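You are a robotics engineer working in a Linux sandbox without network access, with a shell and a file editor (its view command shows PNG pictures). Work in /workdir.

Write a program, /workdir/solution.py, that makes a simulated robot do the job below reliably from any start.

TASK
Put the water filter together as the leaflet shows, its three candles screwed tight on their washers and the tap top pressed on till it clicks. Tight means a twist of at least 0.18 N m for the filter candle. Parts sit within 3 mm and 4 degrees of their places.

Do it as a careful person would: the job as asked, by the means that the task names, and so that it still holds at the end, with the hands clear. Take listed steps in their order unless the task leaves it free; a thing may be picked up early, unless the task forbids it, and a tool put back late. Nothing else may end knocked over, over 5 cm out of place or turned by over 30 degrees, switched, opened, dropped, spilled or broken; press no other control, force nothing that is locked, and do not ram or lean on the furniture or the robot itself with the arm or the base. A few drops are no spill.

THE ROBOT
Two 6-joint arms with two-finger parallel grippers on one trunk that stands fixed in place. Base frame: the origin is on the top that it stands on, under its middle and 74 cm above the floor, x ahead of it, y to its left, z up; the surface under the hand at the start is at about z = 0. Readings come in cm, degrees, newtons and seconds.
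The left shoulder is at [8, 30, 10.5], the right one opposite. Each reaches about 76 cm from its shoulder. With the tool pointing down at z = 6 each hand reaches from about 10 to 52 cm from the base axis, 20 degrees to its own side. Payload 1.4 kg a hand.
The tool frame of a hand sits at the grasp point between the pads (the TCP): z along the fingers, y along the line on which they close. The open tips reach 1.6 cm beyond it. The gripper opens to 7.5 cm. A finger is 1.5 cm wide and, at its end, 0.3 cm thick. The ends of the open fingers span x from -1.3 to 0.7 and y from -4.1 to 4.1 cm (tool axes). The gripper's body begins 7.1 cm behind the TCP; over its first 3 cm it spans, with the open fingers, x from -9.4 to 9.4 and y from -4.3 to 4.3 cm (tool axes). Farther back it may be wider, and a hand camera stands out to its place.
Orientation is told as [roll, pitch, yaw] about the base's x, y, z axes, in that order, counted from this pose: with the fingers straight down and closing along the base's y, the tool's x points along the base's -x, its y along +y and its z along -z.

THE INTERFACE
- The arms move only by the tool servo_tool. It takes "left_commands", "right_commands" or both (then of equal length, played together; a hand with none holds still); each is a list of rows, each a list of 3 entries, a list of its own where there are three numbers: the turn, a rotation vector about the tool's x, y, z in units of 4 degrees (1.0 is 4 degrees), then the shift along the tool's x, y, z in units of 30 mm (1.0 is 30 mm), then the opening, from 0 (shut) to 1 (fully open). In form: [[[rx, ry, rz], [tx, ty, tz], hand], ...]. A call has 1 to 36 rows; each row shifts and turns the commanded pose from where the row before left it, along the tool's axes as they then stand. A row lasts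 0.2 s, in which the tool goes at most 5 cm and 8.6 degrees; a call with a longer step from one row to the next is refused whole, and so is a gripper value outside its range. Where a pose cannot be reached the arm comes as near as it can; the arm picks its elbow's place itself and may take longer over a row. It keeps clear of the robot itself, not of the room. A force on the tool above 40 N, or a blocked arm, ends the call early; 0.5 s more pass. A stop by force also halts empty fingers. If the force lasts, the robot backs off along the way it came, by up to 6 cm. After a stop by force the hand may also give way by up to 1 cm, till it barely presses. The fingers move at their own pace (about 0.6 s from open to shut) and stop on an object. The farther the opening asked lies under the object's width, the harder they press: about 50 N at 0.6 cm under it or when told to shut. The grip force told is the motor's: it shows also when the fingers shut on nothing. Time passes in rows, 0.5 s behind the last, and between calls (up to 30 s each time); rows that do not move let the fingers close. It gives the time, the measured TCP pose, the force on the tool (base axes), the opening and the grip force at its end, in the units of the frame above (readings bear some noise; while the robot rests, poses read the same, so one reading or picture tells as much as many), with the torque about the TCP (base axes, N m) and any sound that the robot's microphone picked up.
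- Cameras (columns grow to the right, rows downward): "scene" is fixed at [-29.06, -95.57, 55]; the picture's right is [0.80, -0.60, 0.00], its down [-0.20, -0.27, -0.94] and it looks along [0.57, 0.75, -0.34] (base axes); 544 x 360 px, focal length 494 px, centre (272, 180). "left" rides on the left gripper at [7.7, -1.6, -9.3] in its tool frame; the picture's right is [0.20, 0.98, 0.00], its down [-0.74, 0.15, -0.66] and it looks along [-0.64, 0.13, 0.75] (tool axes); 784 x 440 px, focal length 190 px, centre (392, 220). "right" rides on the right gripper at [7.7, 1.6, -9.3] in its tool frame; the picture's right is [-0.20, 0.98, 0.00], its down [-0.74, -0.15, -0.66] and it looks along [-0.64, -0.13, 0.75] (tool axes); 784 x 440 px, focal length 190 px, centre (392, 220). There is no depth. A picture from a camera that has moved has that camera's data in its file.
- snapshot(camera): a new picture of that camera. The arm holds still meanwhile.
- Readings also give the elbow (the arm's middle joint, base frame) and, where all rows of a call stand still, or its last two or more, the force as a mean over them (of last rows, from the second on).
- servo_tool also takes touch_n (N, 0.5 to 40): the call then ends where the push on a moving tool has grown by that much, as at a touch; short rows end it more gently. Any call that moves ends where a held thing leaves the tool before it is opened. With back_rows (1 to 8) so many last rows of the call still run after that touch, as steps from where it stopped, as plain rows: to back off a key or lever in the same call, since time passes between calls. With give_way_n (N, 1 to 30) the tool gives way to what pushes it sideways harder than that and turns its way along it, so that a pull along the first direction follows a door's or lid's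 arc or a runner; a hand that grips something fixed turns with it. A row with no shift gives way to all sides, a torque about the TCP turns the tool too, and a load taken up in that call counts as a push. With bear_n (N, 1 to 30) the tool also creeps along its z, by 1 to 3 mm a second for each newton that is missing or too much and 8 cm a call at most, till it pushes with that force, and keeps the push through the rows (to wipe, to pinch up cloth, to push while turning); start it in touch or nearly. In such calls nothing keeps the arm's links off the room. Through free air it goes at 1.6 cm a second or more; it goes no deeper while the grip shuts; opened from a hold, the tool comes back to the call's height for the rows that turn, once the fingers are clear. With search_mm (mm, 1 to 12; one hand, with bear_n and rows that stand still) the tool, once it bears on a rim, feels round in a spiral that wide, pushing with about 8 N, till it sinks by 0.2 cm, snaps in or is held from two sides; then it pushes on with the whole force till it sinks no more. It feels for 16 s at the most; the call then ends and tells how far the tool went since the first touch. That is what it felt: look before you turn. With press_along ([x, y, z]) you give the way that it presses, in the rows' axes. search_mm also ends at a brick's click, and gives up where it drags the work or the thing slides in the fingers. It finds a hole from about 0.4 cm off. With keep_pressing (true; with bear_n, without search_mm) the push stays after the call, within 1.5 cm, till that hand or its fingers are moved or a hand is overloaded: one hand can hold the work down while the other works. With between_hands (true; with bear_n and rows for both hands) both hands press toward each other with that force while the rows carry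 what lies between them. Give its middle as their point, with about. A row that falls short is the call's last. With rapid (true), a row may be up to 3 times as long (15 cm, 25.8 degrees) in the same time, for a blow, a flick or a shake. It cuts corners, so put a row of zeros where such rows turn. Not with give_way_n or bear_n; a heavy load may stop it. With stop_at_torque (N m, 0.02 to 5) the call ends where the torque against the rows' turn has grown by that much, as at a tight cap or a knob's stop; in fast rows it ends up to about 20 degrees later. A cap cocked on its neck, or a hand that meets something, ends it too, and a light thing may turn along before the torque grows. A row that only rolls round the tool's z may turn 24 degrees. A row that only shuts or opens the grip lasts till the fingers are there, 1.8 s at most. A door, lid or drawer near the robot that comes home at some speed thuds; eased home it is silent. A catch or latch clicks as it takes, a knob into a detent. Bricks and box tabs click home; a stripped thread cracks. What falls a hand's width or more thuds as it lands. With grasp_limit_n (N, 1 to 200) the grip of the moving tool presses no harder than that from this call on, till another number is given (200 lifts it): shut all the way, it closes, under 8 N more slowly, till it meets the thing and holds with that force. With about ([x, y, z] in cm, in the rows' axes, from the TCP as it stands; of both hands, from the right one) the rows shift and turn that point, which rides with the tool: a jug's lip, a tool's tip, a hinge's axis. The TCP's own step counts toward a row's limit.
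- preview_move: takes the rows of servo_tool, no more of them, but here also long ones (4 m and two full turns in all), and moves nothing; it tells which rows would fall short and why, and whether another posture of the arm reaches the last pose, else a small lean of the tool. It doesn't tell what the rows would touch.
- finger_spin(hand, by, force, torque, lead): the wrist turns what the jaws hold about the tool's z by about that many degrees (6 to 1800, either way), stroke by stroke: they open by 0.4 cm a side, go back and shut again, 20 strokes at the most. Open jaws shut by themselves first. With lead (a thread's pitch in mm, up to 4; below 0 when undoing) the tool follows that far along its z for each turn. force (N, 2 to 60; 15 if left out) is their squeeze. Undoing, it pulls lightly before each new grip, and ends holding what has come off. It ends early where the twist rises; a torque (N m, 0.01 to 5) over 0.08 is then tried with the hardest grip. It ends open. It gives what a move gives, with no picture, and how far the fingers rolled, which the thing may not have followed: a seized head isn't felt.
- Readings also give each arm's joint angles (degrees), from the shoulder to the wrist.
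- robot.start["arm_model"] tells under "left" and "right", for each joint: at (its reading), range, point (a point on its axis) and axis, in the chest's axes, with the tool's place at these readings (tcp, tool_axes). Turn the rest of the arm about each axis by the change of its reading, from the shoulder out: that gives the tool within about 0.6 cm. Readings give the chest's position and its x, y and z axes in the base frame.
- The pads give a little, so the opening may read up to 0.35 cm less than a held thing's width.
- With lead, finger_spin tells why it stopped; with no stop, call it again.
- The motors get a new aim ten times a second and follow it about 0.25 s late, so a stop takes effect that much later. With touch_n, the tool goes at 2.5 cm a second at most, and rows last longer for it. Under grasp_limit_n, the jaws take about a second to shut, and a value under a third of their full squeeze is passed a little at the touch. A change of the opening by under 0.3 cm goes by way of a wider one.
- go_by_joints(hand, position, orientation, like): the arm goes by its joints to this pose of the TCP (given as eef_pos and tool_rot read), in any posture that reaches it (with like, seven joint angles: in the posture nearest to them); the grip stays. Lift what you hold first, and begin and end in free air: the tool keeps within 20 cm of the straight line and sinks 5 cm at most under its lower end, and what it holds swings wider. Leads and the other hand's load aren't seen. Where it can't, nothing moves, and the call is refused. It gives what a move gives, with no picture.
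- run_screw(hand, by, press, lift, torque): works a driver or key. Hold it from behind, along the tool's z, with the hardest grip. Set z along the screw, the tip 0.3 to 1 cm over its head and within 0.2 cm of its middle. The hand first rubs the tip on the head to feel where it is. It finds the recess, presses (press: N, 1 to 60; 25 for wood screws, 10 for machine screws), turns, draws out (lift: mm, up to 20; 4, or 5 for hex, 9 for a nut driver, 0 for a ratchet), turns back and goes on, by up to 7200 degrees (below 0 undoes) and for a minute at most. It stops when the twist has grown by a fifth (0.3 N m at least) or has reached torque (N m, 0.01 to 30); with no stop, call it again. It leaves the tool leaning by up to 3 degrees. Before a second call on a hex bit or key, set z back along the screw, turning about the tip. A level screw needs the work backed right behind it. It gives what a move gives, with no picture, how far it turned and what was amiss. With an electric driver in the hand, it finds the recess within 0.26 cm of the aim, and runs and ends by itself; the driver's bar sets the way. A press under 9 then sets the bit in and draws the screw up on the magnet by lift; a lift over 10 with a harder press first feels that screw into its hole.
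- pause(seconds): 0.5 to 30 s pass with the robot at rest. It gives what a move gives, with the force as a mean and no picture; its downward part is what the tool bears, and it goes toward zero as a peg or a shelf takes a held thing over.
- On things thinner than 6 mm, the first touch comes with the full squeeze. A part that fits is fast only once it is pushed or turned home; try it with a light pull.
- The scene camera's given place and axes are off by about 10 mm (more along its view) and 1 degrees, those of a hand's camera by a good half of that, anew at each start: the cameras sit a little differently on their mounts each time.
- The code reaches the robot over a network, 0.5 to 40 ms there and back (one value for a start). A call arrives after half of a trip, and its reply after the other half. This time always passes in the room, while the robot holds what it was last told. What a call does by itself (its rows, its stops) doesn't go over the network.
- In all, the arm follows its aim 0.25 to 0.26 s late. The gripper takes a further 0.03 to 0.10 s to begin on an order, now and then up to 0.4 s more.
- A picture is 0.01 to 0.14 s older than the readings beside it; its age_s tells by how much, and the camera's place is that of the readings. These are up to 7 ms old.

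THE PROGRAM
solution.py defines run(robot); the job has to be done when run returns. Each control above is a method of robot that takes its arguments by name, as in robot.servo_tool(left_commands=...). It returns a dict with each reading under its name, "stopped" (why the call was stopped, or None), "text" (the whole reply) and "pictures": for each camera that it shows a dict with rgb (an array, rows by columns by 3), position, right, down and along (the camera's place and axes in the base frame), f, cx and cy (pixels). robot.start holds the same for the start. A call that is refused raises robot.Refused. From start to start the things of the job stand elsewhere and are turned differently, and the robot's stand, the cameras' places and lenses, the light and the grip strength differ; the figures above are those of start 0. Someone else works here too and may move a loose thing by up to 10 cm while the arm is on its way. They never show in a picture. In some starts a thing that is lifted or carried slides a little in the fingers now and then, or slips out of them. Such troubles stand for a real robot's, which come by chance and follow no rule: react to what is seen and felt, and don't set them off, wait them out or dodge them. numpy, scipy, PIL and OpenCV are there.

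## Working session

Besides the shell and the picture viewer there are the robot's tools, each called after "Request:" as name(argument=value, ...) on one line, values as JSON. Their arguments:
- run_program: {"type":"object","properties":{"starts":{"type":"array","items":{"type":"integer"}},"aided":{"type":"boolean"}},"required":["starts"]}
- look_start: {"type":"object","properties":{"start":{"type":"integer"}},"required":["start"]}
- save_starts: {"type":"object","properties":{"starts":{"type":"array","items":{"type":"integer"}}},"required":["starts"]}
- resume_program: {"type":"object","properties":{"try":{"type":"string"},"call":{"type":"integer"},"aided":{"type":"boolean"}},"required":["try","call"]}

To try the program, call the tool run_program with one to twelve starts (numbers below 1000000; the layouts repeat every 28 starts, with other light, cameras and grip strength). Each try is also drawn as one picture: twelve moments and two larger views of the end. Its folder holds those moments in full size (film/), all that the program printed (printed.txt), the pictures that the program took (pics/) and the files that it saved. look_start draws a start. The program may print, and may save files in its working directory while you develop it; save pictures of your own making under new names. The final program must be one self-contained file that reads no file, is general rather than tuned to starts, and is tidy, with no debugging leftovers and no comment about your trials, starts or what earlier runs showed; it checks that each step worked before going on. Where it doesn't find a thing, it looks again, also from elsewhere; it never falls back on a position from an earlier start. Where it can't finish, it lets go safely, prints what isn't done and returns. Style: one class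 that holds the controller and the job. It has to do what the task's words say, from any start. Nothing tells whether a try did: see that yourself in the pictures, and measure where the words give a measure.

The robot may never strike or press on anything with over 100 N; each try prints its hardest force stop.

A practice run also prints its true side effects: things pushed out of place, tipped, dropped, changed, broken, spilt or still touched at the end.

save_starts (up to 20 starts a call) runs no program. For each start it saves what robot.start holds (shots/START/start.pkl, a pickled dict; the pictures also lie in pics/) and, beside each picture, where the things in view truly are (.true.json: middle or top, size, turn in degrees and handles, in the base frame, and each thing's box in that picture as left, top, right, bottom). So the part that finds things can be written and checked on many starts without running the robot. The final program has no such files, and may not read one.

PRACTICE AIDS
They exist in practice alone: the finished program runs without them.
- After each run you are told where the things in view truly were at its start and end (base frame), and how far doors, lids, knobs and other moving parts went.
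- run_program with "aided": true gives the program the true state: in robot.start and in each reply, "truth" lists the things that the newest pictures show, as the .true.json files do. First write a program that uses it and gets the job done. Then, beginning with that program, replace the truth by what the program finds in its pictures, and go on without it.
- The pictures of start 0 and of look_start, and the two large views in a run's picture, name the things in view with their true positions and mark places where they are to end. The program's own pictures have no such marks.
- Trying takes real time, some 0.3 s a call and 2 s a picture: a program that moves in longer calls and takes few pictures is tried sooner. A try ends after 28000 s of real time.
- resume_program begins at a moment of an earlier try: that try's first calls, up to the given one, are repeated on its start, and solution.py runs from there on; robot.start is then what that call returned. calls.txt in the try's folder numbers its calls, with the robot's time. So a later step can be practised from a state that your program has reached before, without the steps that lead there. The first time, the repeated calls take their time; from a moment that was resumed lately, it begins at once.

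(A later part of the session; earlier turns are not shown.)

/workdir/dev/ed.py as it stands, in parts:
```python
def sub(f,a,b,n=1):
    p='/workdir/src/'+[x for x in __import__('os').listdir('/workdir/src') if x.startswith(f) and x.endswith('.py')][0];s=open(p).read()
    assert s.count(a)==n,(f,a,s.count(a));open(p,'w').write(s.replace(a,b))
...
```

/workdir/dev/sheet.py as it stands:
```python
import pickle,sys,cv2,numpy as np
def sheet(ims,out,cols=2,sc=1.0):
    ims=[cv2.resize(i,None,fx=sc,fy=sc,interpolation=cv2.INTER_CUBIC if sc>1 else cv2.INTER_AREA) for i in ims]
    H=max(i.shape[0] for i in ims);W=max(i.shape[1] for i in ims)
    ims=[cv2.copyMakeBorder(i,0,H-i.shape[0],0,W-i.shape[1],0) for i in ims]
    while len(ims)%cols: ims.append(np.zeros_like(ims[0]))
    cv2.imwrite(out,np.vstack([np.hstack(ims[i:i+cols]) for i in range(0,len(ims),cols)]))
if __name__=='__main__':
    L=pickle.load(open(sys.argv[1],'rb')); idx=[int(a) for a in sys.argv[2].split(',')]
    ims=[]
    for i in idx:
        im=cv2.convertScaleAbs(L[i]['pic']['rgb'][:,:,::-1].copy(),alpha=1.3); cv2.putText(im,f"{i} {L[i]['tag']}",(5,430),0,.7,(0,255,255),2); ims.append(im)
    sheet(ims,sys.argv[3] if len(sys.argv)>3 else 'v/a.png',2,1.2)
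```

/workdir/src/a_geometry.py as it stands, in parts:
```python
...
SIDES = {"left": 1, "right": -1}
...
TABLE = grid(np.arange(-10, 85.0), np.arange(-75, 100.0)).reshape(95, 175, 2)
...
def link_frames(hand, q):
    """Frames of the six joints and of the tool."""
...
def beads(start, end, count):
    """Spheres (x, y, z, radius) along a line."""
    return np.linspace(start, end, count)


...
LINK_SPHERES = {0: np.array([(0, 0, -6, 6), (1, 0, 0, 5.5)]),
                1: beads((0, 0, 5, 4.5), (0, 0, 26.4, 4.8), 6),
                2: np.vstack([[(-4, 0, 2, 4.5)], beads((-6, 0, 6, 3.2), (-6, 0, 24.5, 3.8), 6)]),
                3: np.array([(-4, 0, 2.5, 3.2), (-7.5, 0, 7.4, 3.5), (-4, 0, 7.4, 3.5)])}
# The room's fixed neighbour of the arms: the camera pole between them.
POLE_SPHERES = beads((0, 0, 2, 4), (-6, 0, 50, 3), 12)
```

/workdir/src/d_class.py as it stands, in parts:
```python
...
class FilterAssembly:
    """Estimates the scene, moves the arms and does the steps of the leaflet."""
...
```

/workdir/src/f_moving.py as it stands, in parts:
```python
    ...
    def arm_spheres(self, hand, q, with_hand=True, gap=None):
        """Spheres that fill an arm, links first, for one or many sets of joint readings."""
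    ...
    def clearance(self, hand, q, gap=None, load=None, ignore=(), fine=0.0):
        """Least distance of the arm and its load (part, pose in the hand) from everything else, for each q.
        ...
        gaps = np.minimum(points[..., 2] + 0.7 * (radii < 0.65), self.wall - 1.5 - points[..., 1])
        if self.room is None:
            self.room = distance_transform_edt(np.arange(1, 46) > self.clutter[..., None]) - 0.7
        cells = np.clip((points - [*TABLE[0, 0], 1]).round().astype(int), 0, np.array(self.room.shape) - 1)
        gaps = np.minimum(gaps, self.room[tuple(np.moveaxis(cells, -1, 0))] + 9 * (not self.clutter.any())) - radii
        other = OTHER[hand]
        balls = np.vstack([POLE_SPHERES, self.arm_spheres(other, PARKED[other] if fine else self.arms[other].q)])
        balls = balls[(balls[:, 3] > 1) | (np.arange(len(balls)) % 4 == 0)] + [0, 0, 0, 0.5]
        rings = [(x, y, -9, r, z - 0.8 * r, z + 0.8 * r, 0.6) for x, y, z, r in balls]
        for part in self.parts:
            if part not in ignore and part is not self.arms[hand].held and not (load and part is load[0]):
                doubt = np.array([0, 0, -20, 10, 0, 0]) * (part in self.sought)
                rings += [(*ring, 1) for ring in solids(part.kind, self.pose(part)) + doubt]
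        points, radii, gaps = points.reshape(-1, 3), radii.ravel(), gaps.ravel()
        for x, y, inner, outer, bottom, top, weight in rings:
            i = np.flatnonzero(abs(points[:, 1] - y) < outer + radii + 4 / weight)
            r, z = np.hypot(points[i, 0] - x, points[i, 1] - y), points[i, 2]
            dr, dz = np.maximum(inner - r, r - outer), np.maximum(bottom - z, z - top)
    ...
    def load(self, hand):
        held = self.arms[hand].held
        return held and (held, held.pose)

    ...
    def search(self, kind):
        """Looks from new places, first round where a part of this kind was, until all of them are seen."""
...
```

```bash
cd /workdir && cat src/i_screwing.py src/j_job.py dev/harness.py dev/x6.py dev/x8.py dev/x10.py
```

```text
    # ------------------------------------------------------------ screwing

    def best_stroke(self, hand, candle):
        """The grip and the two yaws between which the hand can turn a candle farthest."""
        ease, strokes = self.grip_eases(hand, candle, self.pose(candle), [0])[0], []
        for count in range(3, 14):
            spans = np.array([np.roll(ease, -k, 1) for k in range(count)])
            worth = np.minimum(spans.min(0) - 1.1, 0) * 100 + 10 * count + 10 * spans.mean(0)
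            tilt, first = np.unravel_index(worth.argmax(), worth.shape)
            strokes.append(Record(worth=worth.max(), hand=hand, grip=grip_pose("candle", TILTS[tilt]),
                                  end=YAWS[first], start=YAWS[first] + 10 * (count - 1)))
        return max(strokes, key=lambda stroke: stroke.worth)

    def swing(self, stroke, candle, start, end, sink=0.0, **options):
        """Swings the hand round the candle's axis; gives the yaw reached and the twist against the hand."""
        hand, yaws = stroke.hand, np.linspace(start, end, int(abs(end - start) / 7.5) + 2)[1:]
        tools = shift(*self.pose(candle)[:3, 3] - [0, 0, sink]) @ turn(2, yaws) @ stroke.grip
        stopped = self.play(hand, link_frames(hand, self.joints_for(hand, tools) + self.arms[hand].trim)[6], **options)
        if stopped and "torque" not in stopped:
            raise Setback("the %s hand was stopped (%s)" % (hand, stopped))
        reached = end + (heading(self.pose(hand)[:2, 1]) - 90 - end + 180) % 360 - 180 if stopped else end
        self.note("swing", hand, candle, reached)
        return reached, np.inf if stopped else self.reply[hand + "_torque"][2]

    def tighten(self, stroke, candle, yaw):
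        """Turns on in small steps, while the twist holds up; tells whether it has become tight."""
        twists = []
        while yaw - 3 > stroke.end - 8 and len(twists) < 8:
            yaw, twist = self.swing(stroke, candle, yaw, yaw - 3, 0.1)
            twists.append(twist)
            if len(twists) >= 4 and np.mean(twists[-3:]) > 0.32 or len(twists) >= 3 and np.mean(twists[-3:]) < 0.08:
                break
        return yaw, len(twists) >= 4 and np.mean(twists[-4:]) > 0.22

    def screw_down(self, candle):
        """Turns a candle, stroke by stroke, until it is tight on its washer."""
        self.search("base")
        stroke = max((self.best_stroke(hand, candle) for hand in SIDES), key=lambda s: s.worth + 20 * (s.hand == "left"))
        hand, gap = stroke.hand, GRIPS["candle"].width + 1.3

        def tool():
            return shift(*self.pose(candle)[:3, 3]) @ turn(2, stroke.start) @ stroke.grip
        self.park(OTHER[hand])
        self.arms[hand].gap = gap
        self.come_near(hand, lambda: self.clear_of(hand, tool(), 3), candle)
        turned, tight = 0, False
        while not tight:
            if turned > 2400:
                raise Setback("the candle does not get tight")
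            self.settle(hand, tool())
            self.set_gap(hand, 0)
            yaw, left = stroke.start, candle.pose[2, 3] - THREAD_END
            while yaw > stroke.end and not tight:
                goal = max(yaw - 30, stroke.end) if left < 0.14 else stroke.end
                yaw, twist = self.swing(stroke, candle, yaw, goal, 0.1, stop_at_torque=0.25)
                if twist > 0.16:
                    yaw, tight = self.tighten(stroke, candle, yaw)
            self.set_gap(hand, gap)
            turned += stroke.start - yaw
            candle.pose = shift(0, 0, -min(PITCH * (stroke.start - yaw) / 360, max(left, 0))) @ candle.pose
            self.loosen(candle, spread([0.01, 0.01, 0.04], 0.1))
            self.loosen_stack(0.4 if tight else 0.05)
            if tight:
                self.draw_back(hand)
            else:
                self.swing(stroke, candle, yaw, stroke.start)
            self.confirm(hand, candle, candle.parent)
            self.note("stroke", turned, candle.pose[:3, 3])
        for _ in range(2):
            self.inspect(hand, candle.parent)
        if candle.pose[2, 3] > THREAD_END + 0.2:
            raise Setback("the candle binds above its washer")

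    # ------------------------------------------------------------ the steps of the leaflet

    def next_seat(self, kind):
        """The seat for a part of this kind; of the three studs, the farthest free one."""
        on, taken = self.all_of(SEATS[kind].on)[0], [part.seat.place[:2] for part in self.all_of(kind) if part.seat]
        places = [TAP] if kind in ("seal", "tap top") else STUDS if COUNTS[kind] == 3 else [(0, 0, 0)]
        places = [at for at in places if all(norm(np.subtract(at[:2], other)) > 1 for other in taken)]
        at = max(places, key=lambda at: norm((apply(self.pose(on), at) - shoulder("left")[:3, 3])[:2]))
        return make_seat(on, (*at[:2], SEATS[kind].height))

    def holder(self):
        return next((hand for hand, arm in self.arms.items() if arm.held), None)

    def fetch(self, kind, seat):
        """Takes up a part of this kind with a grip that suits its seat, if need be by way of another spot."""
        for _ in range(4):
            loose = [part for part in self.all_of(kind) if not part.seat and (part.parent or not part.missed)]
            plan = max((self.direct_plan(part, seat) for part in [p for p in loose if p.parent] or loose),
                       key=lambda plan: plan.ease)
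            relay = self.easing_move(plan.part, seat) if plan.ease < 0.7 else plan
            if relay.ease < plan.ease + 0.2:
                break
            self.note("plan", relay)
            self.pick(relay)
            self.set_down(relay.hand, relay.part, [relay.spot])
        self.note("plan", plan)
        if plan.ease < 0.15:
            raise Setback("no hand can take the %s to its place" % kind)
        self.pick(plan)

    def place(self, kind):
        """Takes a part of this kind to its seat and lets go of it there."""
        self.search("base")
        seat = self.next_seat(kind)
        if not self.holder():
            self.search(kind)
            self.fetch(kind, seat)
        hand = self.holder()
        part = self.arms[hand].held
        if self.turn_seat(hand, part, seat) < 0.1:
            self.set_down(hand, part, self.free_spots(part))
            raise Setback("the %s needs another grip" % kind)
        self.park(OTHER[hand])
        self.hover(hand, part, seat)
        self.heard = ""
        self.insert(hand, part, seat)
        if kind == "tap top":
            self.press_till_click(hand, part, seat)
        self.release(hand, part, seat)
        return hand, part, seat

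    def fit(self, kind):
        """Places a part of this kind until it sits right, and screws it down if it is a candle."""
        for _ in range(4):
            for arm in self.arms.values():
                arm.refused = np.zeros((0, 6))
            hand, part, seat = self.persist(kind, self.place, kind)
            if self.persist(kind, self.sits_right, hand, part, seat) or "snap" in self.heard and part.parent:
                part.seat = seat
                return self.persist(kind, self.screw_down, part) if kind == "candle" else None
            self.note("setback", Setback("does not sit right"))
        raise Setback("the %s does not sit right" % kind)

    def recover(self, kind, afresh):
        """After a setback: gets the hands free, and finds again what has moved or fallen."""
        for hand, arm in self.arms.items():
            if arm.held and not self.grips(hand, arm.held):
                self.lose(arm.held)
                arm.held = None
            elif arm.held and arm.held.missed:
                self.put(arm.held, hand, arm.held.gripped, self.mishap(arm.held))
            if not arm.held and not arm.gap:
                self.set_gap(hand, self.reply[hand + "_finger_gap"] + 1.5)
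            if abs(arm.q - PARKED[hand]).max() > 4:
                self.slide(hand, self.clear_of(hand, self.pose(hand), 4))
                self.look(hand)
            if arm.held and (afresh or arm.held.kind != kind):
                self.set_down(hand, arm.held, self.free_spots(arm.held))

    def persist(self, kind, step, *arguments):
        """Does a step, and after a setback tries it anew."""
        for attempt in range(10):
            try:
                if attempt:
                    self.recover(kind, attempt % 3 == 0)
                return step(*arguments)
            except Setback as setback:
                self.note("setback", setback)
                trouble = setback
        raise trouble

    def park_both(self):
        for hand in SIDES:
            self.park(hand)

    def withdraw(self):
        """Sets down what is still held and folds both arms away."""
        try:
            if self.holder():
                self.persist(None, self.recover, None, True)
            self.persist(None, self.park_both)
        except Setback as setback:
            print("The arms are not folded away: %s." % setback)
            for hand, arm in self.arms.items():
                if arm.held:
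                    self.slide(hand, shift(0, 0, -self.pose(arm.held)[2, 3]) @ self.pose(hand), touch_n=6)
                    self.set_gap(hand, FULL_GAP)

    def assemble(self):
        steps = list(STEPS)
        try:
            self.survey()
            while steps:
                self.note("step", steps[0])
                self.fit(steps[0])
                steps.pop(0)
            print("The water filter is put together.")
        except Setback as setback:
            print("Not fitted: %s (%s)." % (", ".join(steps), setback))
        self.withdraw()


def run(robot):
    FilterAssembly(robot).assemble()


# ---- development harness
import pickle, os, time, traceback, copy
class Recorder:
    def __init__(s, robot, n=0):
        s.r = robot; s.start = robot.start; s.Refused = robot.Refused; s.n = n; s.log = []; s.last={}; s.hands=None
        s.log.append(('start', None, s.strip(robot.start)))
    def watch(s, r):
        if 'left_eef_pos' in r: s.hands=(r['left_eef_pos'],r['right_eef_pos'])
        for t in r.get('truth',[]):
            if t['name'] in NAMES and t['tilt']>20 and (t['name'],round(t['centre'][0]),round(t['centre'][1])) not in s.last:
                s.last[t['name'],round(t['centre'][0]),round(t['centre'][1])]=1;say(s.n,'TIPPED',t)
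            if t['name'] in NAMES and COUNTS[NAMES[t['name']]]==1:
                old=s.last.get(t['name']);s.last[t['name']]=t
                if old and old['foot_top_z'][0]<.1 and t['foot_top_z'][0]<.1 and norm(np.subtract(old['centre'],t['centre']))>1: say(s.n,'MOVED',t['name'],old['centre'],t['centre'],old['yaw'],t['yaw'],t['tilt'],s.hands)
    def strip(s, r):
        r = dict(r); r['pictures'] = {k: {a: b for a, b in p.items() if a != 'rgb'} for k, p in r.get('pictures', {}).items()}
        return r
    def __getattr__(s, name):
        def call(**kw):
            s.n += 1; r = getattr(s.r, name)(**kw); s.log.append((name, kw, s.strip(r)))
            if r.get('heard') or r['stopped']: say(s.n,name,'HEARD',r.get('heard'),'STOPPED',r['stopped'])
            s.watch(r)
            return r
        return call
def state(job): return {k: v for k, v in vars(job).items() if k not in ('robot', 'room')}
NAMES={'water filter base':'base','tap seal':'seal','tap top':'tap top','candle deck':'deck','sealing washer':'washer','upper tank':'tank','filter lid':'lid','strainer cup':'strainer','filler cap':'cap','filter candle':'candle'}
def true_pose(t):
    k=NAMES[t['name']];c=np.array(t['centre'],float);c[2]=t['foot_top_z'][0]
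    if k=='base': return shift(*c)@turn(2,t['yaw']+90)@shift(1.79,0,0)
    if k=='deck': return shift(*c)@turn(2,t['yaw']+90)@shift(-.8,0,0)
    return shift(*c)
np.set_printoptions(linewidth=200,suppress=True,precision=2)
def truth_of(job,part):
    ts=[t for t in job.robot.log[-1][2].get('truth',[]) if NAMES.get(t['name'])==part.kind]
    return min(ts,key=lambda t:norm(true_pose(t)[:3,3]-job.pose(part)[:3,3]),default=None)
def fs(f): return 'none' if f is None else f'n{f.count} sh{f.share:.2f} col{f.colours:.2f} sur{f.surprise:.0f}{f" m{f.marks}:{f.marks_share:.2f}" if f.marks>3 else ""} {"ok" if f.good else "BAD"}'
def draw(job,view,sc=2):
    im=cv2.resize(cv2.convertScaleAbs(view.rgb[:,:,::-1]*(1-.3*(view.free[...,None]==0)),alpha=1.3),None,fx=sc,fy=sc,interpolation=cv2.INTER_CUBIC)
    C=job.pose(job.arms[view.hand].camera)
    for p in job.parts:
        e=expected_edges(view,C,p.kind,job.pose(p),job.scene(p))
        if e is None: continue
        u=project(view,apply(inv(C)@job.pose(p),e.points));off,ok=edge_offsets(view,u,e,2)
        for a,o,g in zip(u,off,ok): cv2.circle(im,tuple(int(b) for b in ((a+.5)*sc-.5).round()),1,(0,255,0) if g and abs(o)<.8 else (0,255,255) if g else (0,0,255),-1)
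    return im
import collections
RECENT=collections.deque(maxlen=3)
def say(*a):
    open('notes.txt','a').write(' '.join(str(x) for x in a)+'\n')
def sounds(job):
    return job.reply.get('heard','')
class Dev(FilterAssembly):
    pictures=True
    def note(s,what,*a):
        n=s.robot.n
        if what=='look':
            hand,view=a
            say(n,'look',hand,'; '.join(p.kind+' '+fs(f) for p in s.parts for f in [view.fits.get(p.at)] if f and (not f.good or p.parent==hand or norm(s.pose(p)[:3,3]-s.pose(hand)[:3,3])<14)))
            if s.pictures: cv2.imwrite(f'o{n:04d}.jpg',draw(s,view))
        elif what=='swing':
            hand,part,yaw=a;t=truth_of(s,part);b=truth_of(s,part.parent)
            say(n,'swing',round(yaw),s.reply[hand+'_torque'][2],s.reply[hand+'_contact_force'],t and (t['yaw'],t['foot_top_z'][0],t['tilt']),b and (b['yaw'],b['tilt']))
        elif what=='shut':
            hand,part=a;say(n,'shut',s.reply[hand+'_finger_gap'],s.reply[hand+'_grip_force'],s.reply[hand+'_contact_force'],'tip',round(apply(s.pose(hand),finger_pieces(2)[0])[:,2].min()-s.pose(part)[2,3],2),[(t['centre'],t['tilt']) for t in [truth_of(s,part)] if t])
        elif what in('hover','lower','seated'):
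            hand,part,seat=a[:3];e=s.off_seat(part,seat);t,b=truth_of(s,part),seat.on and truth_of(s,seat.on)
            M,J=s.relative(part,seat.on);sg=np.sqrt(np.diag(J@s.covariance@J.T))
            tr=None
            if t and b:
                U=min([true_pose(b)@turn(2,a) for a in (0,120,240)],key=lambda U:norm(U[:2,0]-s.pose(seat.on)[:2,0])) if seat.on.kind in PERIODS else shift(*true_pose(b)[:3,3])@turn(2,heading(s.pose(seat.on)[:2,0]))
                tr=(inv(U@seat.pose)@true_pose(t))[:3,3]
            say(n,what,part.kind,'est',e[:3],(e[3:]/DEG).round(1),'sig',sg[:3],'true',tr,t and t['tilt'],b and b['tilt'],'F',s.reply[hand+'_contact_force'],*[round(x,2) for x in a[3:]])
        elif what=='mishap':
            p,f,o=a;say(n,'MISHAP',p.kind,getattr(p.parent,'kind',p.parent),fs(f),'->',fs(o),o.motion[:3],(o.motion[3:]/DEG).round(1))
        elif what=='settle':
            d=norm((s.pose(a[0])-a[1])[:3,3])
            if d>.6: say(n,'MISS',round(d,2),s.reply[a[0]+'_contact_force'])
        elif what=='plan':
            p=a[0];say(n,'plan',p.part.kind,s.pose(p.part)[:3,3].round(1),p.hand,round(p.ease,2),'tilt',round(lean(p.grip)),'yaw',round(heading(p.grip[:2,1])-90),getattr(p,'spot',''))
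        elif what=='step':
            s.steps=getattr(s,'steps',-1)+1;s.checkpoint(str(s.steps));say(n,'STEP',a[0],'t',s.reply['time_s'],'cpu',round(time.process_time()))
        elif what=='setback':
            say(n,'SETBACK',a[0],[f.name for f in traceback.extract_tb(a[0].__traceback__)][1:]);s.checkpoint(f's{n}')
            for m,blob in RECENT: open(f'lk_{m:04d}.pkl','wb').write(blob)
        elif what!='try': say(n,what,*a)
    def look(s,hand,picture=None):
        picture=picture or s.robot.snapshot(camera=hand)["pictures"][hand]
        st=state(s);st['sightings']=[None]*len(s.sightings);RECENT.append((s.robot.n,pickle.dumps((st,hand,picture,s.robot.log[-1][2].get('truth')))))
        return super().look(hand,picture)
    def checkpoint(s,name,**more):
        pickle.dump((state(s),s.robot.n,more),open(f'ck_{name}.pkl','wb'));say('checkpoint',name,'call',s.robot.n)
def resume(robot,run,name):
    st,n,more=pickle.load(open(f'/workdir/runs/{run}/ck_{name}.pkl','rb'))
    job=Dev.__new__(Dev);vars(job).update(st);job.room=None;job.robot=Recorder(robot,n);return job,Record(**more)
def guarded(f):
    def run(robot):
        box=[]
        try: f(robot,box)
        except Exception: traceback.print_exc(limit=-3)
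        if box: pickle.dump(box[0].robot.log,open('log.pkl','wb'));box[0].checkpoint('end')
    return run
@guarded
def run(robot,box):
    job=Dev(Recorder(robot));box.append(job)
    job.assemble()
class Quick(Dev):
    def screw_down(s,c): pass
@guarded
def run(robot,box):
    job=Quick(Recorder(robot));box.append(job)
    job.assemble()
import random
class Dropper(Dev):
    DROPS={'seal':1,'tap top':1,'deck':1,'washer':1,'candle':3,'tank':1,'lid':1,'strainer':1,'cap':1}
    def screw_down(s,c): pass
    def play(s,hand,poses,**o):
        arm=s.arms[hand];s.dropped=getattr(s,'dropped',{})
        if arm.held and len(poses)>8 and not s.dropped.get(arm.held.at):
            s.dropped[arm.held.at]=1;k=int(s.rng.uniform(.1,.6)*len(poses))+1
            super().play(hand,poses[:k],**o);kind=arm.held.kind;z=s.pose(arm.held)[:3,3]
            arm.gap=GRIPS[kind].width+1.5;super().play(hand,[arm.aim]*3)
            arm.gap=0;say(s.robot.n,'DROP',kind,z.round(1),[(t['centre'],t['tilt']) for t in [truth_of(s,arm.held)] if t])
            return super().play(hand,[arm.aim]*3)
        return super().play(hand,poses,**o)
    def note(s,what,*a):
        if what=='try' and a[3] and a[1].missed==0 and s.round>2:
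            v,p,place,f=a;t=truth_of(s,p)
            if f.good: say(s.robot.n,'FOUND',p.kind,fs(f),apply(f.pose,bounding_ball(p.kind)[0]).round(1),f.pose[:3,2].round(2),t and (t['centre'],t['tilt'],t['yaw']))
        super().note(what,*a)
STEPS[:]=['seal','tap top','deck','washer','candle','candle']
@guarded
def run(robot,box):
    job=Dropper(Recorder(robot));box.append(job)
    job.assemble()
```

```bash
cd /workdir && cat dev/t19.py; echo ------; cat dev/t20.py; echo -----; cat dev/x11.py; echo ----; cat dev/lib.py; cat dev/ed.py; cat dev/s.sh
```

```text
from lib import *
import re,collections
out,qr=pickle.load(open('runs/026_start0/body.pkl','rb'))
B=[];FREE=[];why=collections.Counter()
for q,t in out:
    m=re.search(r'\(row (\d+): ([^;]*);',t)
    if not m: FREE+=list(q[::3]);why['free']+=1;continue
    k=int(m[1])-5;why[m[2],k>0]+=1
    if k>0 and 'body' in m[2]: B.append((q[k-1]+q[k])/2);FREE+=list(q[:k-1][::-3])
B=np.array(B);FREE=np.array(FREE);pickle.dump((B,FREE),open('dev/body.pkl','wb'))
print(why,len(B),len(FREE))
job=FilterAssembly(Record(start=pickle.load(open(glob.glob('shots/*/start.pkl')[0],'rb'))))
job.wall=200;job.clutter=np.zeros(TABLE.shape[:2]);job.arms['right'].q=qr
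S=job.arm_spheres('left',B,True,4.1);links=sum(map(len,LINK_SPHERES.values()))

F=job.arm_spheres('left',FREE,True,4.1)[:,links:].reshape(-1,4)
ims=[]
for lo,hi in [(0,4),(4,8),(8,13),(13,19),(19,26),(26,40)]:
    im=np.full((330,600,3),255,'u1');px=lambda x,y:(int((45-y)*8),int((25-x)*8))
    for f in F[(F[:,2]>lo)&(F[:,2]<hi)][::2]: cv2.circle(im,px(f[0],f[1]),int(f[3]*8),(200,160,120),-1)
    for x in range(-10,25,10): cv2.line(im,px(x,45),px(x,-30),(0,0,0) if x else (0,0,255))
    for y in range(-30,45,10): cv2.line(im,px(25,y),px(-20,y),(0,0,0) if y else (0,0,255))
    cv2.putText(im,str((lo,hi)),(5,320),0,.7,(0,0,0),2);ims.append(im)
sheet(ims,'v/a.png',2,1)
------
from lib import *
from scipy.optimize import least_squares
B,FREE=pickle.load(open('dev/body.pkl','rb'))
out,qr=pickle.load(open('runs/026_start0/body.pkl','rb'))
job=FilterAssembly(Record(start=pickle.load(open(glob.glob('shots/*/start.pkl')[0],'rb'))))
job.wall=200;job.clutter=np.zeros(TABLE.shape[:2]);job.arms['right'].q=qr
c=job.clearance('left',B,4.1);print(np.percentile(c,[5,25,50,75,90,95,100]))
import re
O=np.array([q[int(m[1])-5] for q,t in out for m in [re.search(r'\(row (\d+): ([^;]*);',t)] if m and 'other' in m[2] and int(m[1])>5])
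print('other',np.sort(job.clearance('left',O,4.1)).round(1))
def seg(P,a,b):
    a,b=np.array(a,float),np.array(b,float);t=np.clip((P-a)@(b-a)/((b-a)@(b-a)),0,1);return norm(P-a-t[...,None]*(b-a),axis=-1)
FREE=FREE[::2]
fb,ff=link_frames('left',B),link_frames('left',FREE)
def model(x,fr,detail=False):
    S=x[:4*NS].reshape(NS,4);P=apply(fr[6],S[:,:3]);c=x[4*NS:]
    up=apply(inv(fr[1]),P)
    D=np.stack([seg(P,(c[0],-c[3],c[1]),(c[0],c[3],c[1]))-c[2],seg(P,(c[4],0,0),(c[5],0,50))-c[6],seg(P,(6,30,0),(6,30,c[7]))-c[8],seg(up,(0,0,0),(0,0,26.4))-c[9]],-1)-S[:,3,None]
    return D if detail else D.min((1,2))
S0=np.array([(0,0,0,2.5),(-2,0,-4,4),(-4.4,0,-8,5),(-4.4,0,-15,4.5),(7.7,-1.6,-9.5,3),(-9,0,-7,2.5),(1,0,-8,3)]);NS=len(S0)
x0=np.r_[S0.ravel(),0,5,3,10, 0,-6,3, 10,6, 4.5]
def res(x): return np.r_[model(x,fb),np.minimum(model(x,ff),0)*1.5,(x-x0)*.15]
r=least_squares(res,x0,loss='soft_l1',f_scale=.4);x=r.x
print(x[:4*NS].reshape(NS,4).round(1),x[4*NS:].round(1));m=model(x,fb);print(np.percentile(m,[1,5,25,50,75,95,99]),np.percentile(model(x,ff),[0,1,5]))
D=model(x,fb,True).reshape(len(B),-1).argmin(1);print(np.bincount(D,minlength=NS*4).reshape(NS,4))
print(np.bincount(D[c>.8],minlength=NS*4).reshape(NS,4))
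i=np.flatnonzero(c>.8);T=fb[6][i]
for k,t in sorted(zip(i,T),key=lambda a:a[1][1,3]): print(round(c[k],1),t[:3,3].round(),'cam',apply(t,(8.4,-1.6,-10.2)).round(),'z',t[:3,2].round(1),B[k].round(),divmod(D[k],4)[1])
-----
def run(robot):
    job=FilterAssembly(robot);rng=np.random.default_rng(1)
    job.survey();job.park('right')
    hand='left'
    job.go(hand,shift(30,12,24)@tool_pose(-35,30))
    aim=job.arms[hand].aim;out=[]
    while len(out)<900:
        mode=rng.integers(3)
        if mode<2: p=rng.uniform([-4,-22,2],[12,24,14 if mode else 35])
        else: p=rng.uniform([8,14,2],[24,46,35])
        away=heading(p-[6,30,0])
        T=shift(*p)@tool_pose(away+rng.uniform(-115,115),rng.uniform(-30,70))@turn(0,rng.normal(0,5))
        d=unit(np.array([1,0,0.])+rng.normal(0,.5,3)*[1,1,1]+[0,0,.3]) if mode<2 else unit((p-[6,30,10])*[1,1,.3]+rng.normal(0,3,3))
        poses=shift(*(np.linspace(15,0,31)[:,None]*d).T)@T
        q=joint_angles(hand,poses);ok=joint_margin(q)>1
        n=len(ok) if ok.all() else ok.argmin()
        if n<14 or poses[:n,2,3].min()<1: continue
        poses=poses[:n];q=q[:n]
        lead=link_frames(hand,np.linspace(joint_angles(hand,aim),q[0],6)[1:-1])[6]
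        chunk=np.concatenate([lead,poses])
        steps=[as_motion(s) for s in inv([aim,*chunk[:-1]])@chunk]
        rows=[[(s[3:]/(4*DEG)).tolist(),(s[:3]/3).tolist(),.55] for s in steps]
        try: r=robot.preview_move(left_commands=rows)
        except robot.Refused as e: print(e);continue
        out.append((q,r['text']))
        if len(out)<5: print(r['text'])
    pickle.dump((out,job.arms['right'].q),open('body.pkl','wb'))
----
import glob,pickle,sys,time,json,os
exec(compile(''.join(open(f).read() for f in sorted(glob.glob('/workdir/src/*.py'))),'/workdir/solution.py','exec'))
from sheet import sheet
np.set_printoptions(linewidth=200,suppress=True,precision=2)
NAMES={'water filter base':'base','tap seal':'seal','tap top':'tap top','candle deck':'deck','sealing washer':'washer','upper tank':'tank','filter lid':'lid','strainer cup':'strainer','filler cap':'cap','filter candle':'candle'}
def true_pose(t):
    k=NAMES[t['name']];c=np.array(t['centre'],float);c[2]=t['foot_top_z'][0]
    if k=='base': return shift(*c)@turn(2,t['yaw']+90)@shift(1.79,0,0)
    if k=='deck': return shift(*c)@turn(2,t['yaw']+90)@shift(-.8,0,0)
    return shift(*c)
def draw(job,view,sc=2):
    im=cv2.resize(cv2.convertScaleAbs(view.rgb[:,:,::-1]*(1-.3*(view.free[...,None]==0)),alpha=1.3),None,fx=sc,fy=sc,interpolation=cv2.INTER_CUBIC)
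    C=job.pose(job.arms[view.hand].camera)
    for p in job.parts:
        e=expected_edges(view,C,p.kind,job.pose(p),job.scene(p))
        if e is None: continue
        u=project(view,apply(inv(C)@job.pose(p),e.points));off,ok=edge_offsets(view,u,e,2)
        for a,o,g in zip(u,off,ok): cv2.circle(im,tuple(int(b) for b in ((a+.5)*sc-.5).round()),1,(0,255,0) if g and abs(o)<.8 else (0,255,255) if g else (0,0,255),-1)
    return im
def fs(f): return 'none' if f is None else f'n{f.count} sh{f.share:.2f} col{f.colours:.2f} sur{f.surprise:.0f}{f" m{f.marks}:{f.marks_share:.2f}" if f.marks>3 else ""} {"ok" if f.good else "BAD"}'
def load_log(run):
    L=pickle.load(open(f'runs/{run}/log.pkl','rb'))
    for c in ('left','right','scene'):
        files=sorted(glob.glob(f'runs/{run}/pics/*_{c}.png'),key=lambda f:int(os.path.basename(f).split('_')[0]))
        ps=[r['pictures'][c] for name,kw,r in L if c in r['pictures']]
        for p,f in zip(ps[::-1],files[::-1]): p['rgb']=cv2.imread(f)[:,:,::-1].copy()
    return L
class Replay:
    def __init__(s,L): s.L=L;s.n=0;s.start=L[0][2];s.Refused=RuntimeError
    def __getattr__(s,name):
        def call(**kw):
            s.n+=1;assert s.L[s.n][0]==name,(s.n,name,s.L[s.n][0]);return s.L[s.n][2]
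        return call
def rescan(L,note=None,each=None,stop=None):
    """runs the estimator over a log's pictures, whatever moves were made"""
    job=FilterAssembly(Record(start=L[0][2]))
    if note: job.note=note
    for h in SIDES:
        v=job.scan(h,L[0][2]['pictures'][h])
        if each: each(job,v,0)
    for n,(name,kw,r) in enumerate(L[:stop]):
        if name=='servo_tool': job.take_reading(r,'left' if 'left_commands' in kw else 'right',[])
        if name=='snapshot' and kw['camera']!='scene':
            v=job.scan(kw['camera'],r['pictures'][kw['camera']])
            if each: each(job,v,n)
    return job
def room_picture(job):
    im=cv2.applyColorMap((job.clutter*8).clip(0,255).astype('u1'),cv2.COLORMAP_JET);im=cv2.resize(im,None,fx=4,fy=4,interpolation=0)
    px=lambda x,y:(int((y+75.5)*4),int((x+10.5)*4))
    for p in job.parts: cv2.circle(im,px(*job.pose(p)[:2,3]),int(SOLIDS[p.kind][0,3]*4),(255,255,255),1)
    cv2.line(im,px(80,-75),px(80,job.wall),(0,255,0));cv2.line(im,px(-10,job.wall),px(80,job.wall),(0,255,0))
    return im[::-1,::-1].copy()
def load_job(path):
    st=pickle.load(open(path,'rb'));st=st[0] if isinstance(st,tuple) else st
    job=FilterAssembly.__new__(FilterAssembly);vars(job).update(st);job.room=None;return job
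def sub(f,a,b,n=1):
    p='/workdir/src/'+[x for x in __import__('os').listdir('/workdir/src') if x.startswith(f) and x.endswith('.py')][0];s=open(p).read()
    assert s.count(a)==n,(f,a,s.count(a));open(p,'w').write(s.replace(a,b))
def cut(f,a,b,new):
    """replaces from the start of a up to (not including) b"""
    p='/workdir/src/'+[x for x in __import__('os').listdir('/workdir/src') if x.startswith(f) and x.endswith('.py')][0];s=open(p).read()
    i=s.index(a);j=s.index(b,i+1) if b else len(s);open(p,'w').write(s[:i]+new+s[j:])
#!/bin/bash
# summary of setbacks for a batch
cd /workdir; for d in runs/$1_*; do echo "== $d $(tail -1 $d/printed.txt | cut -c1-100)"; grep -E "${2:-SETBACK|MOVED|STOPPED [^N]}" $d/notes.txt | grep -v "STOPPED.*torque" | sed "s/'//g" | cut -c1-200; done
```

```bash
cd /workdir && cat > dev/t21.py <<'EOF'
from lib import *
B,FREE=pickle.load(open('dev/body.pkl','rb'))
out,qr=pickle.load(open('runs/026_start0/body.pkl','rb'))
job=FilterAssembly(Record(start=pickle.load(open(glob.glob('shots/*/start.pkl')[0],'rb'))))
job.wall=200;job.clutter=np.zeros(TABLE.shape[:2]);job.arms['right'].q=qr
c=job.clearance('left',B,4.1);cf=job.clearance('left',FREE,4.1)
print(len(B),(c>.5).sum(),(c>.9).sum(),len(FREE),(cf>.9).sum())
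links=sum(map(len,LINK_SPHERES.values()))
SB=job.arm_spheres('left',B,True,4.1)[:,links:];SF=job.arm_spheres('left',FREE[cf>.9],True,4.1)[:,links:]
def ring(S,cx,R,H):
    r=np.hypot(S[...,0]-cx,abs(S[...,1])-30);dr,dz=r-R,S[...,2]-H
    return (np.hypot(np.maximum(dr,0),np.maximum(dz,0))+np.minimum(np.maximum(dr,dz),0)-S[...,3]).min(1)
res=[]
for cx in (3,4,5,6,7,8):
  for R in (7,8,9,10,11,12):
    for H in (2,4,6,8,10):
        a=np.minimum(c,ring(SB,cx,R,H));b=ring(SF,cx,R,H)
        res.append(((a>.9).sum(),(a>.5).sum(),(b<.9).sum(),cx,R,H))
res.sort(key=lambda r:r[0]*6+r[2])
for r in res[:15]: print(r)
# which hand sphere is nearest the foot axis for misses
i=np.flatnonzero(c>.9)
for k in i:
    S=SB[k];r=np.hypot(S[:,0]-6,abs(S[:,1])-30)-S[:,3];j=(r+.3*np.maximum(S[:,2]-10,0)).argmin()
    T=link_frames('left',B[k])[6]
    print(round(c[k],1),'near',S[j].round(1),round(r[j],1),'tcp',T[:3,3].round(),B[k].round())
EOF
python3 dev/t21.py
```

```text
347 59 27 6779 5073
(np.int64(7), np.int64(42), np.int64(42), 4, 12, 4)
(np.int64(5), np.int64(35), np.int64(64), 5, 12, 4)
(np.int64(12), np.int64(48), np.int64(27), 3, 12, 4)
(np.int64(3), np.int64(32), np.int64(82), 6, 12, 4)
(np.int64(4), np.int64(30), np.int64(79), 3, 12, 6)
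(np.int64(12), np.int64(46), np.int64(35), 5, 11, 4)
(np.int64(10), np.int64(42), np.int64(48), 6, 11, 4)
(np.int64(4), np.int64(31), np.int64(85), 5, 11, 6)
(np.int64(13), np.int64(46), np.int64(35), 3, 11, 6)
(np.int64(9), np.int64(35), np.int64(59), 4, 11, 6)
(np.int64(16), np.int64(49), np.int64(21), 4, 11, 4)
(np.int64(2), np.int64(23), np.int64(105), 4, 12, 6)
(np.int64(3), np.int64(30), np.int64(102), 7, 12, 4)
(np.int64(10), np.int64(39), np.int64(63), 7, 11, 4)
(np.int64(14), np.int64(43), np.int64(40), 4, 10, 8)
1.0 near [ 11.  -19.6   8.    1.1] 10.5 tcp [ 10. -17.   2.] [-79.  38.  78.  54.   4. -91.]
1.0 near [12.3 38.6 13.4  2. ] 8.6 tcp [10. 44.  6.] [ 51. -34. 145.  65.  -4.  88.]
2.2 near [ 3.4 42.7  5.7  1.8] 11.1 tcp [ 9. 55.  7.] [102. -39. 157.  14.  34.  26.]
1.2 near [ 9.3 20.3 10.3  1.1] 9.1 tcp [13. 19.  5.] [ -76.  -19.  138.   78.  -28. -111.]
1.5 near [ 3.9 18.9  6.6  1.8] 9.5 tcp [8. 6. 5.] [-90. -37. 154.  20. -10.  -7.]
0.9 near [14.1 25.3  9.2  1.1] 8.3 tcp [14. 21.  5.] [-11. -18. 143.  65.  15. -41.]
1.3 near [11.7 39.4  5.   1.8] 9.2 tcp [25. 36.  7.] [ 54. -39. 154.  42.  55.  62.]
1.0 near [16.  26.5 11.1  1.8] 8.8 tcp [11. 17.  4.] [-61. -24. 143.  58.  18.  55.]
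2.3 near [  7.  -18.   11.8   0.8] 11.2 tcp [ 10. -16.   4.] [-82.  32.  82.  53.  24.  83.]
2.1 near [ 7.1 17.3  5.   1.8] 10.9 tcp [18. 10.  5.] [-73. -41. 159.  17. -26. -21.]
2.0 near [ 7.1 19.8 20.7  3.6] 6.7 tcp [19. 13. 10.] [-82. -60. 161.  23. -47. -29.]
1.1 near [13.3 23.8  9.   1.1] 8.5 tcp [16. 22.  4.] [-54. -31. 146.  64. -27. -78.]
1.1 near [12.5 22.1 10.4  1.1] 9.2 tcp [14. 19.  5.] [-46. -31. 142.  68.  23.  90.]
2.0 near [10.2 41.6  5.8  1.8] 10.6 tcp [23. 44.  8.] [ 66. -44. 156.  29.  48.  48.]
2.2 near [  8.6 -18.7  10.    0.3] 11.2 tcp [  8. -16.   6.] [-80.  25.  95.  31.  34.  45.]
1.0 near [ 9.8 17.3  6.   1.8] 11.5 tcp [8. 4. 6.] [-79. -35. 155.  13.  17.  22.]
1.4 near [ 4.  21.2 21.5  3.6] 5.4 tcp [15. 13. 11.] [-101.  -61.  157.   38.  -56.  -40.]
1.1 near [12.3 22.9  7.   1.1] 8.4 tcp [11. 19.  2.] [-32. -18. 147.  58.  13. -42.]
1.3 near [12.8 22.2 18.6  3.6] 6.8 tcp [16.  8.  8.] [-50. -61. 169.   8.  26.  13.]
1.0 near [13.2 22.8  9.2  1.1] 9.0 tcp [14. 19.  4.] [-46. -30. 144.  67.  20.  96.]
1.9 near [ 8.4 41.4  9.8  1.1] 10.5 tcp [10. 44.  4.] [ 80. -24. 141.  61.  -8. -62.]
2.1 near [ 9.5 41.7  9.8  1.1] 11.2 tcp [14. 43.  5.] [ 96.  -4. 136.  68.  20. -48.]
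1.2 near [ 8.8 -7.4 17.5  3.6] 19.1 tcp [12.  4.  4.] [-86.  34.  90.  81. -10.  13.]
1.3 near [ 9.4 19.6  6.1  1.8] 9.1 tcp [10.  6.  4.] [-72. -34. 154.  19.  17.  16.]
1.4 near [ 8.7 19.3  6.8  1.8] 9.2 tcp [21. 23.  4.] [-43. -46. 155.  43. -28. -45.]
2.4 near [10.2 40.9  4.1  0.2] 11.5 tcp [12. 43.  5.] [ 86.   3. 128.  71.  10. -26.]
1.4 near [ 3.2 19.3  6.6  1.8] 9.3 tcp [11.  8.  7.] [-91. -47. 157.  24. -24. -19.]
```

```bash
cd /workdir && cat dev/plans.py; cat dev/layouts2.py | head -30; ls runs | tail -30; ls shots
```

```text
from lib import *
from multiprocessing import Pool
def one(f):
    job=load_job(f);job.table=(job.clutter==0).astype('f4');out=[];t=time.time()
    if len(job.parts)<14: return f,['incomplete']
    job.wall=min(job.wall,job.pose(job.all_of('base')[0])[1,3]+48)
    for h in SIDES: job.arms[h].q=PARKED[h];job.arms[h].refused=np.zeros((0,6));job.sought=[]
    for kind in STEPS:
        seat=job.next_seat(kind)
        plan=max((job.direct_plan(p,seat) for p in job.all_of(kind) if not p.seat),key=lambda p:p.ease)
        part=plan.part
        if plan.ease<1.0:
            picks=[job.pick_eases(h,part).max() for h in SIDES];mv=job.easing_move(part,seat) if plan.ease<.7 else None
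            places=[job.seat_eases(h,part,seat).max() for h in SIDES]
            out.append(f'{kind} {job.pose(part)[:2,3].round(0)} {plan.hand[0]} {plan.ease:.1f} pick {np.round(picks,1)} place {np.round(places,1)}'+(f" MOVE {mv.part.kind} {mv.hand[0]} {mv.spot} {mv.ease:.1f}" if mv and mv.ease>-9 else ""))
        job.put(part,seat.on,seat.pose,spread(.05,.2));part.seat=seat
    return f,out+[f'{time.time()-t:.0f}s']
if __name__=='__main__':
    fs={int(f.split('start')[1].split('/')[0])%28:f for f in sorted(glob.glob('runs/0[2-9][0-9]*/ck_0.pkl')) if f>'runs/021' and '023_start43' not in f}
    for f,o in Pool(2).imap(one,[fs[k] for k in sorted(fs) if len(sys.argv)<2 or str(k) in sys.argv[1:]]): print(int(f.split('start')[1].split('/')[0])%28,f[5:-9],' | '.join(o))
from lib import *
import glob
for s in range(28):
    seen={}
    for f in glob.glob(f'shots/{s}/pics/*.true.json')+glob.glob(f'shots/{s}/*.true.json'):
        for t in json.load(open(f)) if isinstance(json.load(open(f)),list) else json.load(open(f))['things']:
            seen[(t['name'],tuple(np.round(t['centre'][:2])))]=t
    print(s,sum(k[0] in NAMES for k in seen),end='; ')
022_start11
022_start6
022_start7
022_start8
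022_start9
023_start34
023_start35
023_start38
023_start39
023_start40
023_start42
023_start43
023_start45
023_start46
023_start48
023_start49
023_start50
024_start10
024_start11
024_start12
024_start13
024_start15
024_start16
024_start8
024_start9
025_start16
025_start19
025_start23
025_start24
026_start0
0
1
10
11
12
13
14
15
16
17
18
19
2
20
21
22
23
24
25
26
27
3
4
5
6
7
8
9
```

```bash
cd /workdir && (OMP_NUM_THREADS=1 python3 dev/plans.py 12 16 17 6) && cat > dev/_e.py <<'EOF'
from ed import *
sub('a_','''POLE_SPHERES = beads((0, 0, 2, 4), (-6, 0, 50, 3), 12)
''','''POLE_SPHERES = beads((0, 0, 2, 4), (-6, 0, 50, 3), 12)
# The room that the robot keeps free round the feet of its arms (upright rings, as for the parts).
FEET = [(4.5, 30 * side, -9, 11.5, 0, 4) for side in SIDES.values()]
''')
sub('f_','''        rings = [(x, y, -9, r, z - 0.8 * r, z + 0.8 * r, 0.6) for x, y, z, r in balls]
''','''        rings = [(x, y, -9, r, z - 0.8 * r, z + 0.8 * r, 0.6) for x, y, z, r in balls] + [(*foot, 1) for foot in FEET]
''')
EOF
cd dev && python3 _e.py && cd .. && OMP_NUM_THREADS=1 python3 dev/plans.py 12 16 17 6
```

```text
6 023_start34 washer [ 32. -12.] r 1.0 pick [0.4 0.9] place [1.7 1.7] | washer [24.  3.] l 0.3 pick [ 0.1 -1. ] place [1.8 1.8] MOVE washer l [23. -9.] 0.1 | 11s
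12 024_start12 washer [17. 25.] l 0.5 pick [0.9 0.5] place [1.8 1.6] MOVE washer l [32.  0.] 1.1 | lid [ 31. -26.] l 0.9 pick [1.8 2. ] place [1.7 1.6] | cap [ 49. -24.] r -0.2 pick [-1.  2.] place [1.6 1.5] MOVE cap r [ 35. -21.] 1.0 | 23s
16 025_start16 washer [16. 35.] l 0.2 pick [ 0.4 -1. ] place [ 1.8 -1. ] MOVE washer l [38. 54.] 0.6 | 7s
17 023_start45 washer [15. 25.] r -0.8 pick [0.2 0.5] place [ 1.8 -1. ] MOVE washer r [35.  3.] 0.7 | 9s
6 023_start34 washer [ 32. -12.] r 1.0 pick [0.4 0.9] place [1.7 1.7] | washer [24.  3.] l 0.3 pick [ 0.1 -1. ] place [1.8 1.8] MOVE washer l [23. -9.] 0.1 | 9s
12 024_start12 washer [17. 25.] l -0.8 pick [ 0.3 -1. ] place [1.8 1.6] MOVE candle r [32.  0.] 1.2 | lid [ 31. -26.] l 0.9 pick [1.8 2. ] place [1.7 1.6] | cap [ 49. -24.] r -0.2 pick [-1.  2.] place [1.6 1.5] MOVE cap r [ 35. -21.] 1.0 | 30s
16 025_start16 washer [19. 25.] l 0.5 pick [1.1 1.3] place [ 1.6 -1. ] MOVE washer l [38. 54.] 1.2 | washer [16. 35.] l -0.8 pick [-1. -1.] place [ 1.8 -1. ] | 5s
17 023_start45 washer [15. 25.] l -0.8 pick [-1. -1.] place [ 1.8 -1. ] | 5s
```

```bash
cd /workdir && cat > dev/_e.py <<'EOF'
from ed import *
sub('a_','''FEET = [(4.5, 30 * side, -9, 11.5, 0, 4) for side in SIDES.values()]''','''FEET = []''')
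EOF
cd dev && python3 _e.py && cd .. && cat > dev/t21.py <<'EOF'
from lib import *
import re,collections
B,FREE=pickle.load(open('dev/body.pkl','rb'))
out,qr=pickle.load(open('runs/026_start0/body.pkl','rb'))
print(collections.Counter(re.sub(r'[-\d.]+','#',m[1]) for q,t in out for m in [re.search(r'\(row \d+: ([^;]*);',t)] if m))
print([t for q,t in out if 'body' in t][:2])
job=FilterAssembly(Record(start=pickle.load(open(glob.glob('shots/*/start.pkl')[0],'rb'))))
job.wall=200;job.clutter=np.zeros(TABLE.shape[:2]);job.arms['right'].q=qr
c=job.clearance('left',B,4.1);cf=job.clearance('left',FREE,4.1)
print(len(B),(c>.5).sum(),(c>.9).sum(),len(FREE),(cf>.9).sum())
links=sum(map(len,LINK_SPHERES.values()))
SB=job.arm_spheres('left',B,True,4.1)[:,links:];SF=job.arm_spheres('left',FREE[cf>.9],True,4.1)[:,links:]
SF=SF[(np.hypot(SF[...,0]-6,abs(SF[...,1])-30)<18).any(1)]
def ring(S,cx,d,R,H):
    r=np.hypot(S[...,0]-cx,abs(abs(S[...,1])-30)-d);dr,dz=r-R,S[...,2]-H
    return (np.hypot(np.maximum(dr,0),np.maximum(dz,0))+np.minimum(np.maximum(dr,dz),0)-S[...,3]).min(1)
res=[]
for cx in (4,6,8):
 for d in (4,6,8,10):
  for R in (3,4,5,6,7):
    for H in (2,4,6,8,10):
        a=np.minimum(c,ring(SB,cx,d,R,H));b=ring(SF,cx,d,R,H)
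        res.append(tuple(map(int,((a>.9).sum(),(a>.5).sum(),(b<.9).sum(),cx,d,R,H))))
res.sort(key=lambda r:r[0]*6+r[2])
for r in res[:15]: print(r)
EOF
python3 dev/t21.py; python3 - <<'EOF'
import cv2
im=cv2.imread('/workdir/start0/pics/000_scene.png');print(im.shape)
EOF
```

```text
Counter({"the arm would meet the robot's body": 396, 'the arm would meet the other arm': 50})
["left hand would fall short: row 5, 6, 7, 8, 9, 10, 11, 12, 13, 14, 15 (row 5: the arm would meet the robot's body; short by 3.6 cm and 5.0 degrees; another posture of the arm reaches the last pose)", "left hand would fall short: row 24, 25, 26, 27, 28, 29, 30, 31, 32, 33, 34, 35 (row 24: the arm would meet the robot's body; short by 0.5 cm and 0.0 degrees; no clear posture reaches the last pose from here; it does with the tool turned by [-4.0, -13.0, 6.0] degrees about the base axes)"]
347 59 27 6779 5073
(7, 44, 25, 6, 6, 6, 4)
(7, 40, 36, 6, 8, 5, 4)
(6, 38, 44, 8, 8, 3, 6)
(5, 35, 51, 6, 4, 7, 6)
(2, 29, 70, 8, 6, 5, 6)
(3, 29, 65, 6, 6, 6, 6)
(7, 38, 41, 8, 8, 4, 4)
(9, 45, 30, 4, 8, 6, 4)
(4, 34, 60, 6, 6, 7, 4)
(8, 38, 41, 6, 8, 4, 6)
(5, 35, 59, 8, 6, 6, 4)
(4, 34, 69, 6, 8, 6, 4)
(6, 39, 58, 4, 8, 7, 4)
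(12, 47, 23, 4, 6, 7, 4)
(14, 51, 11, 6, 8, 4, 4)
(360, 544, 3)
```

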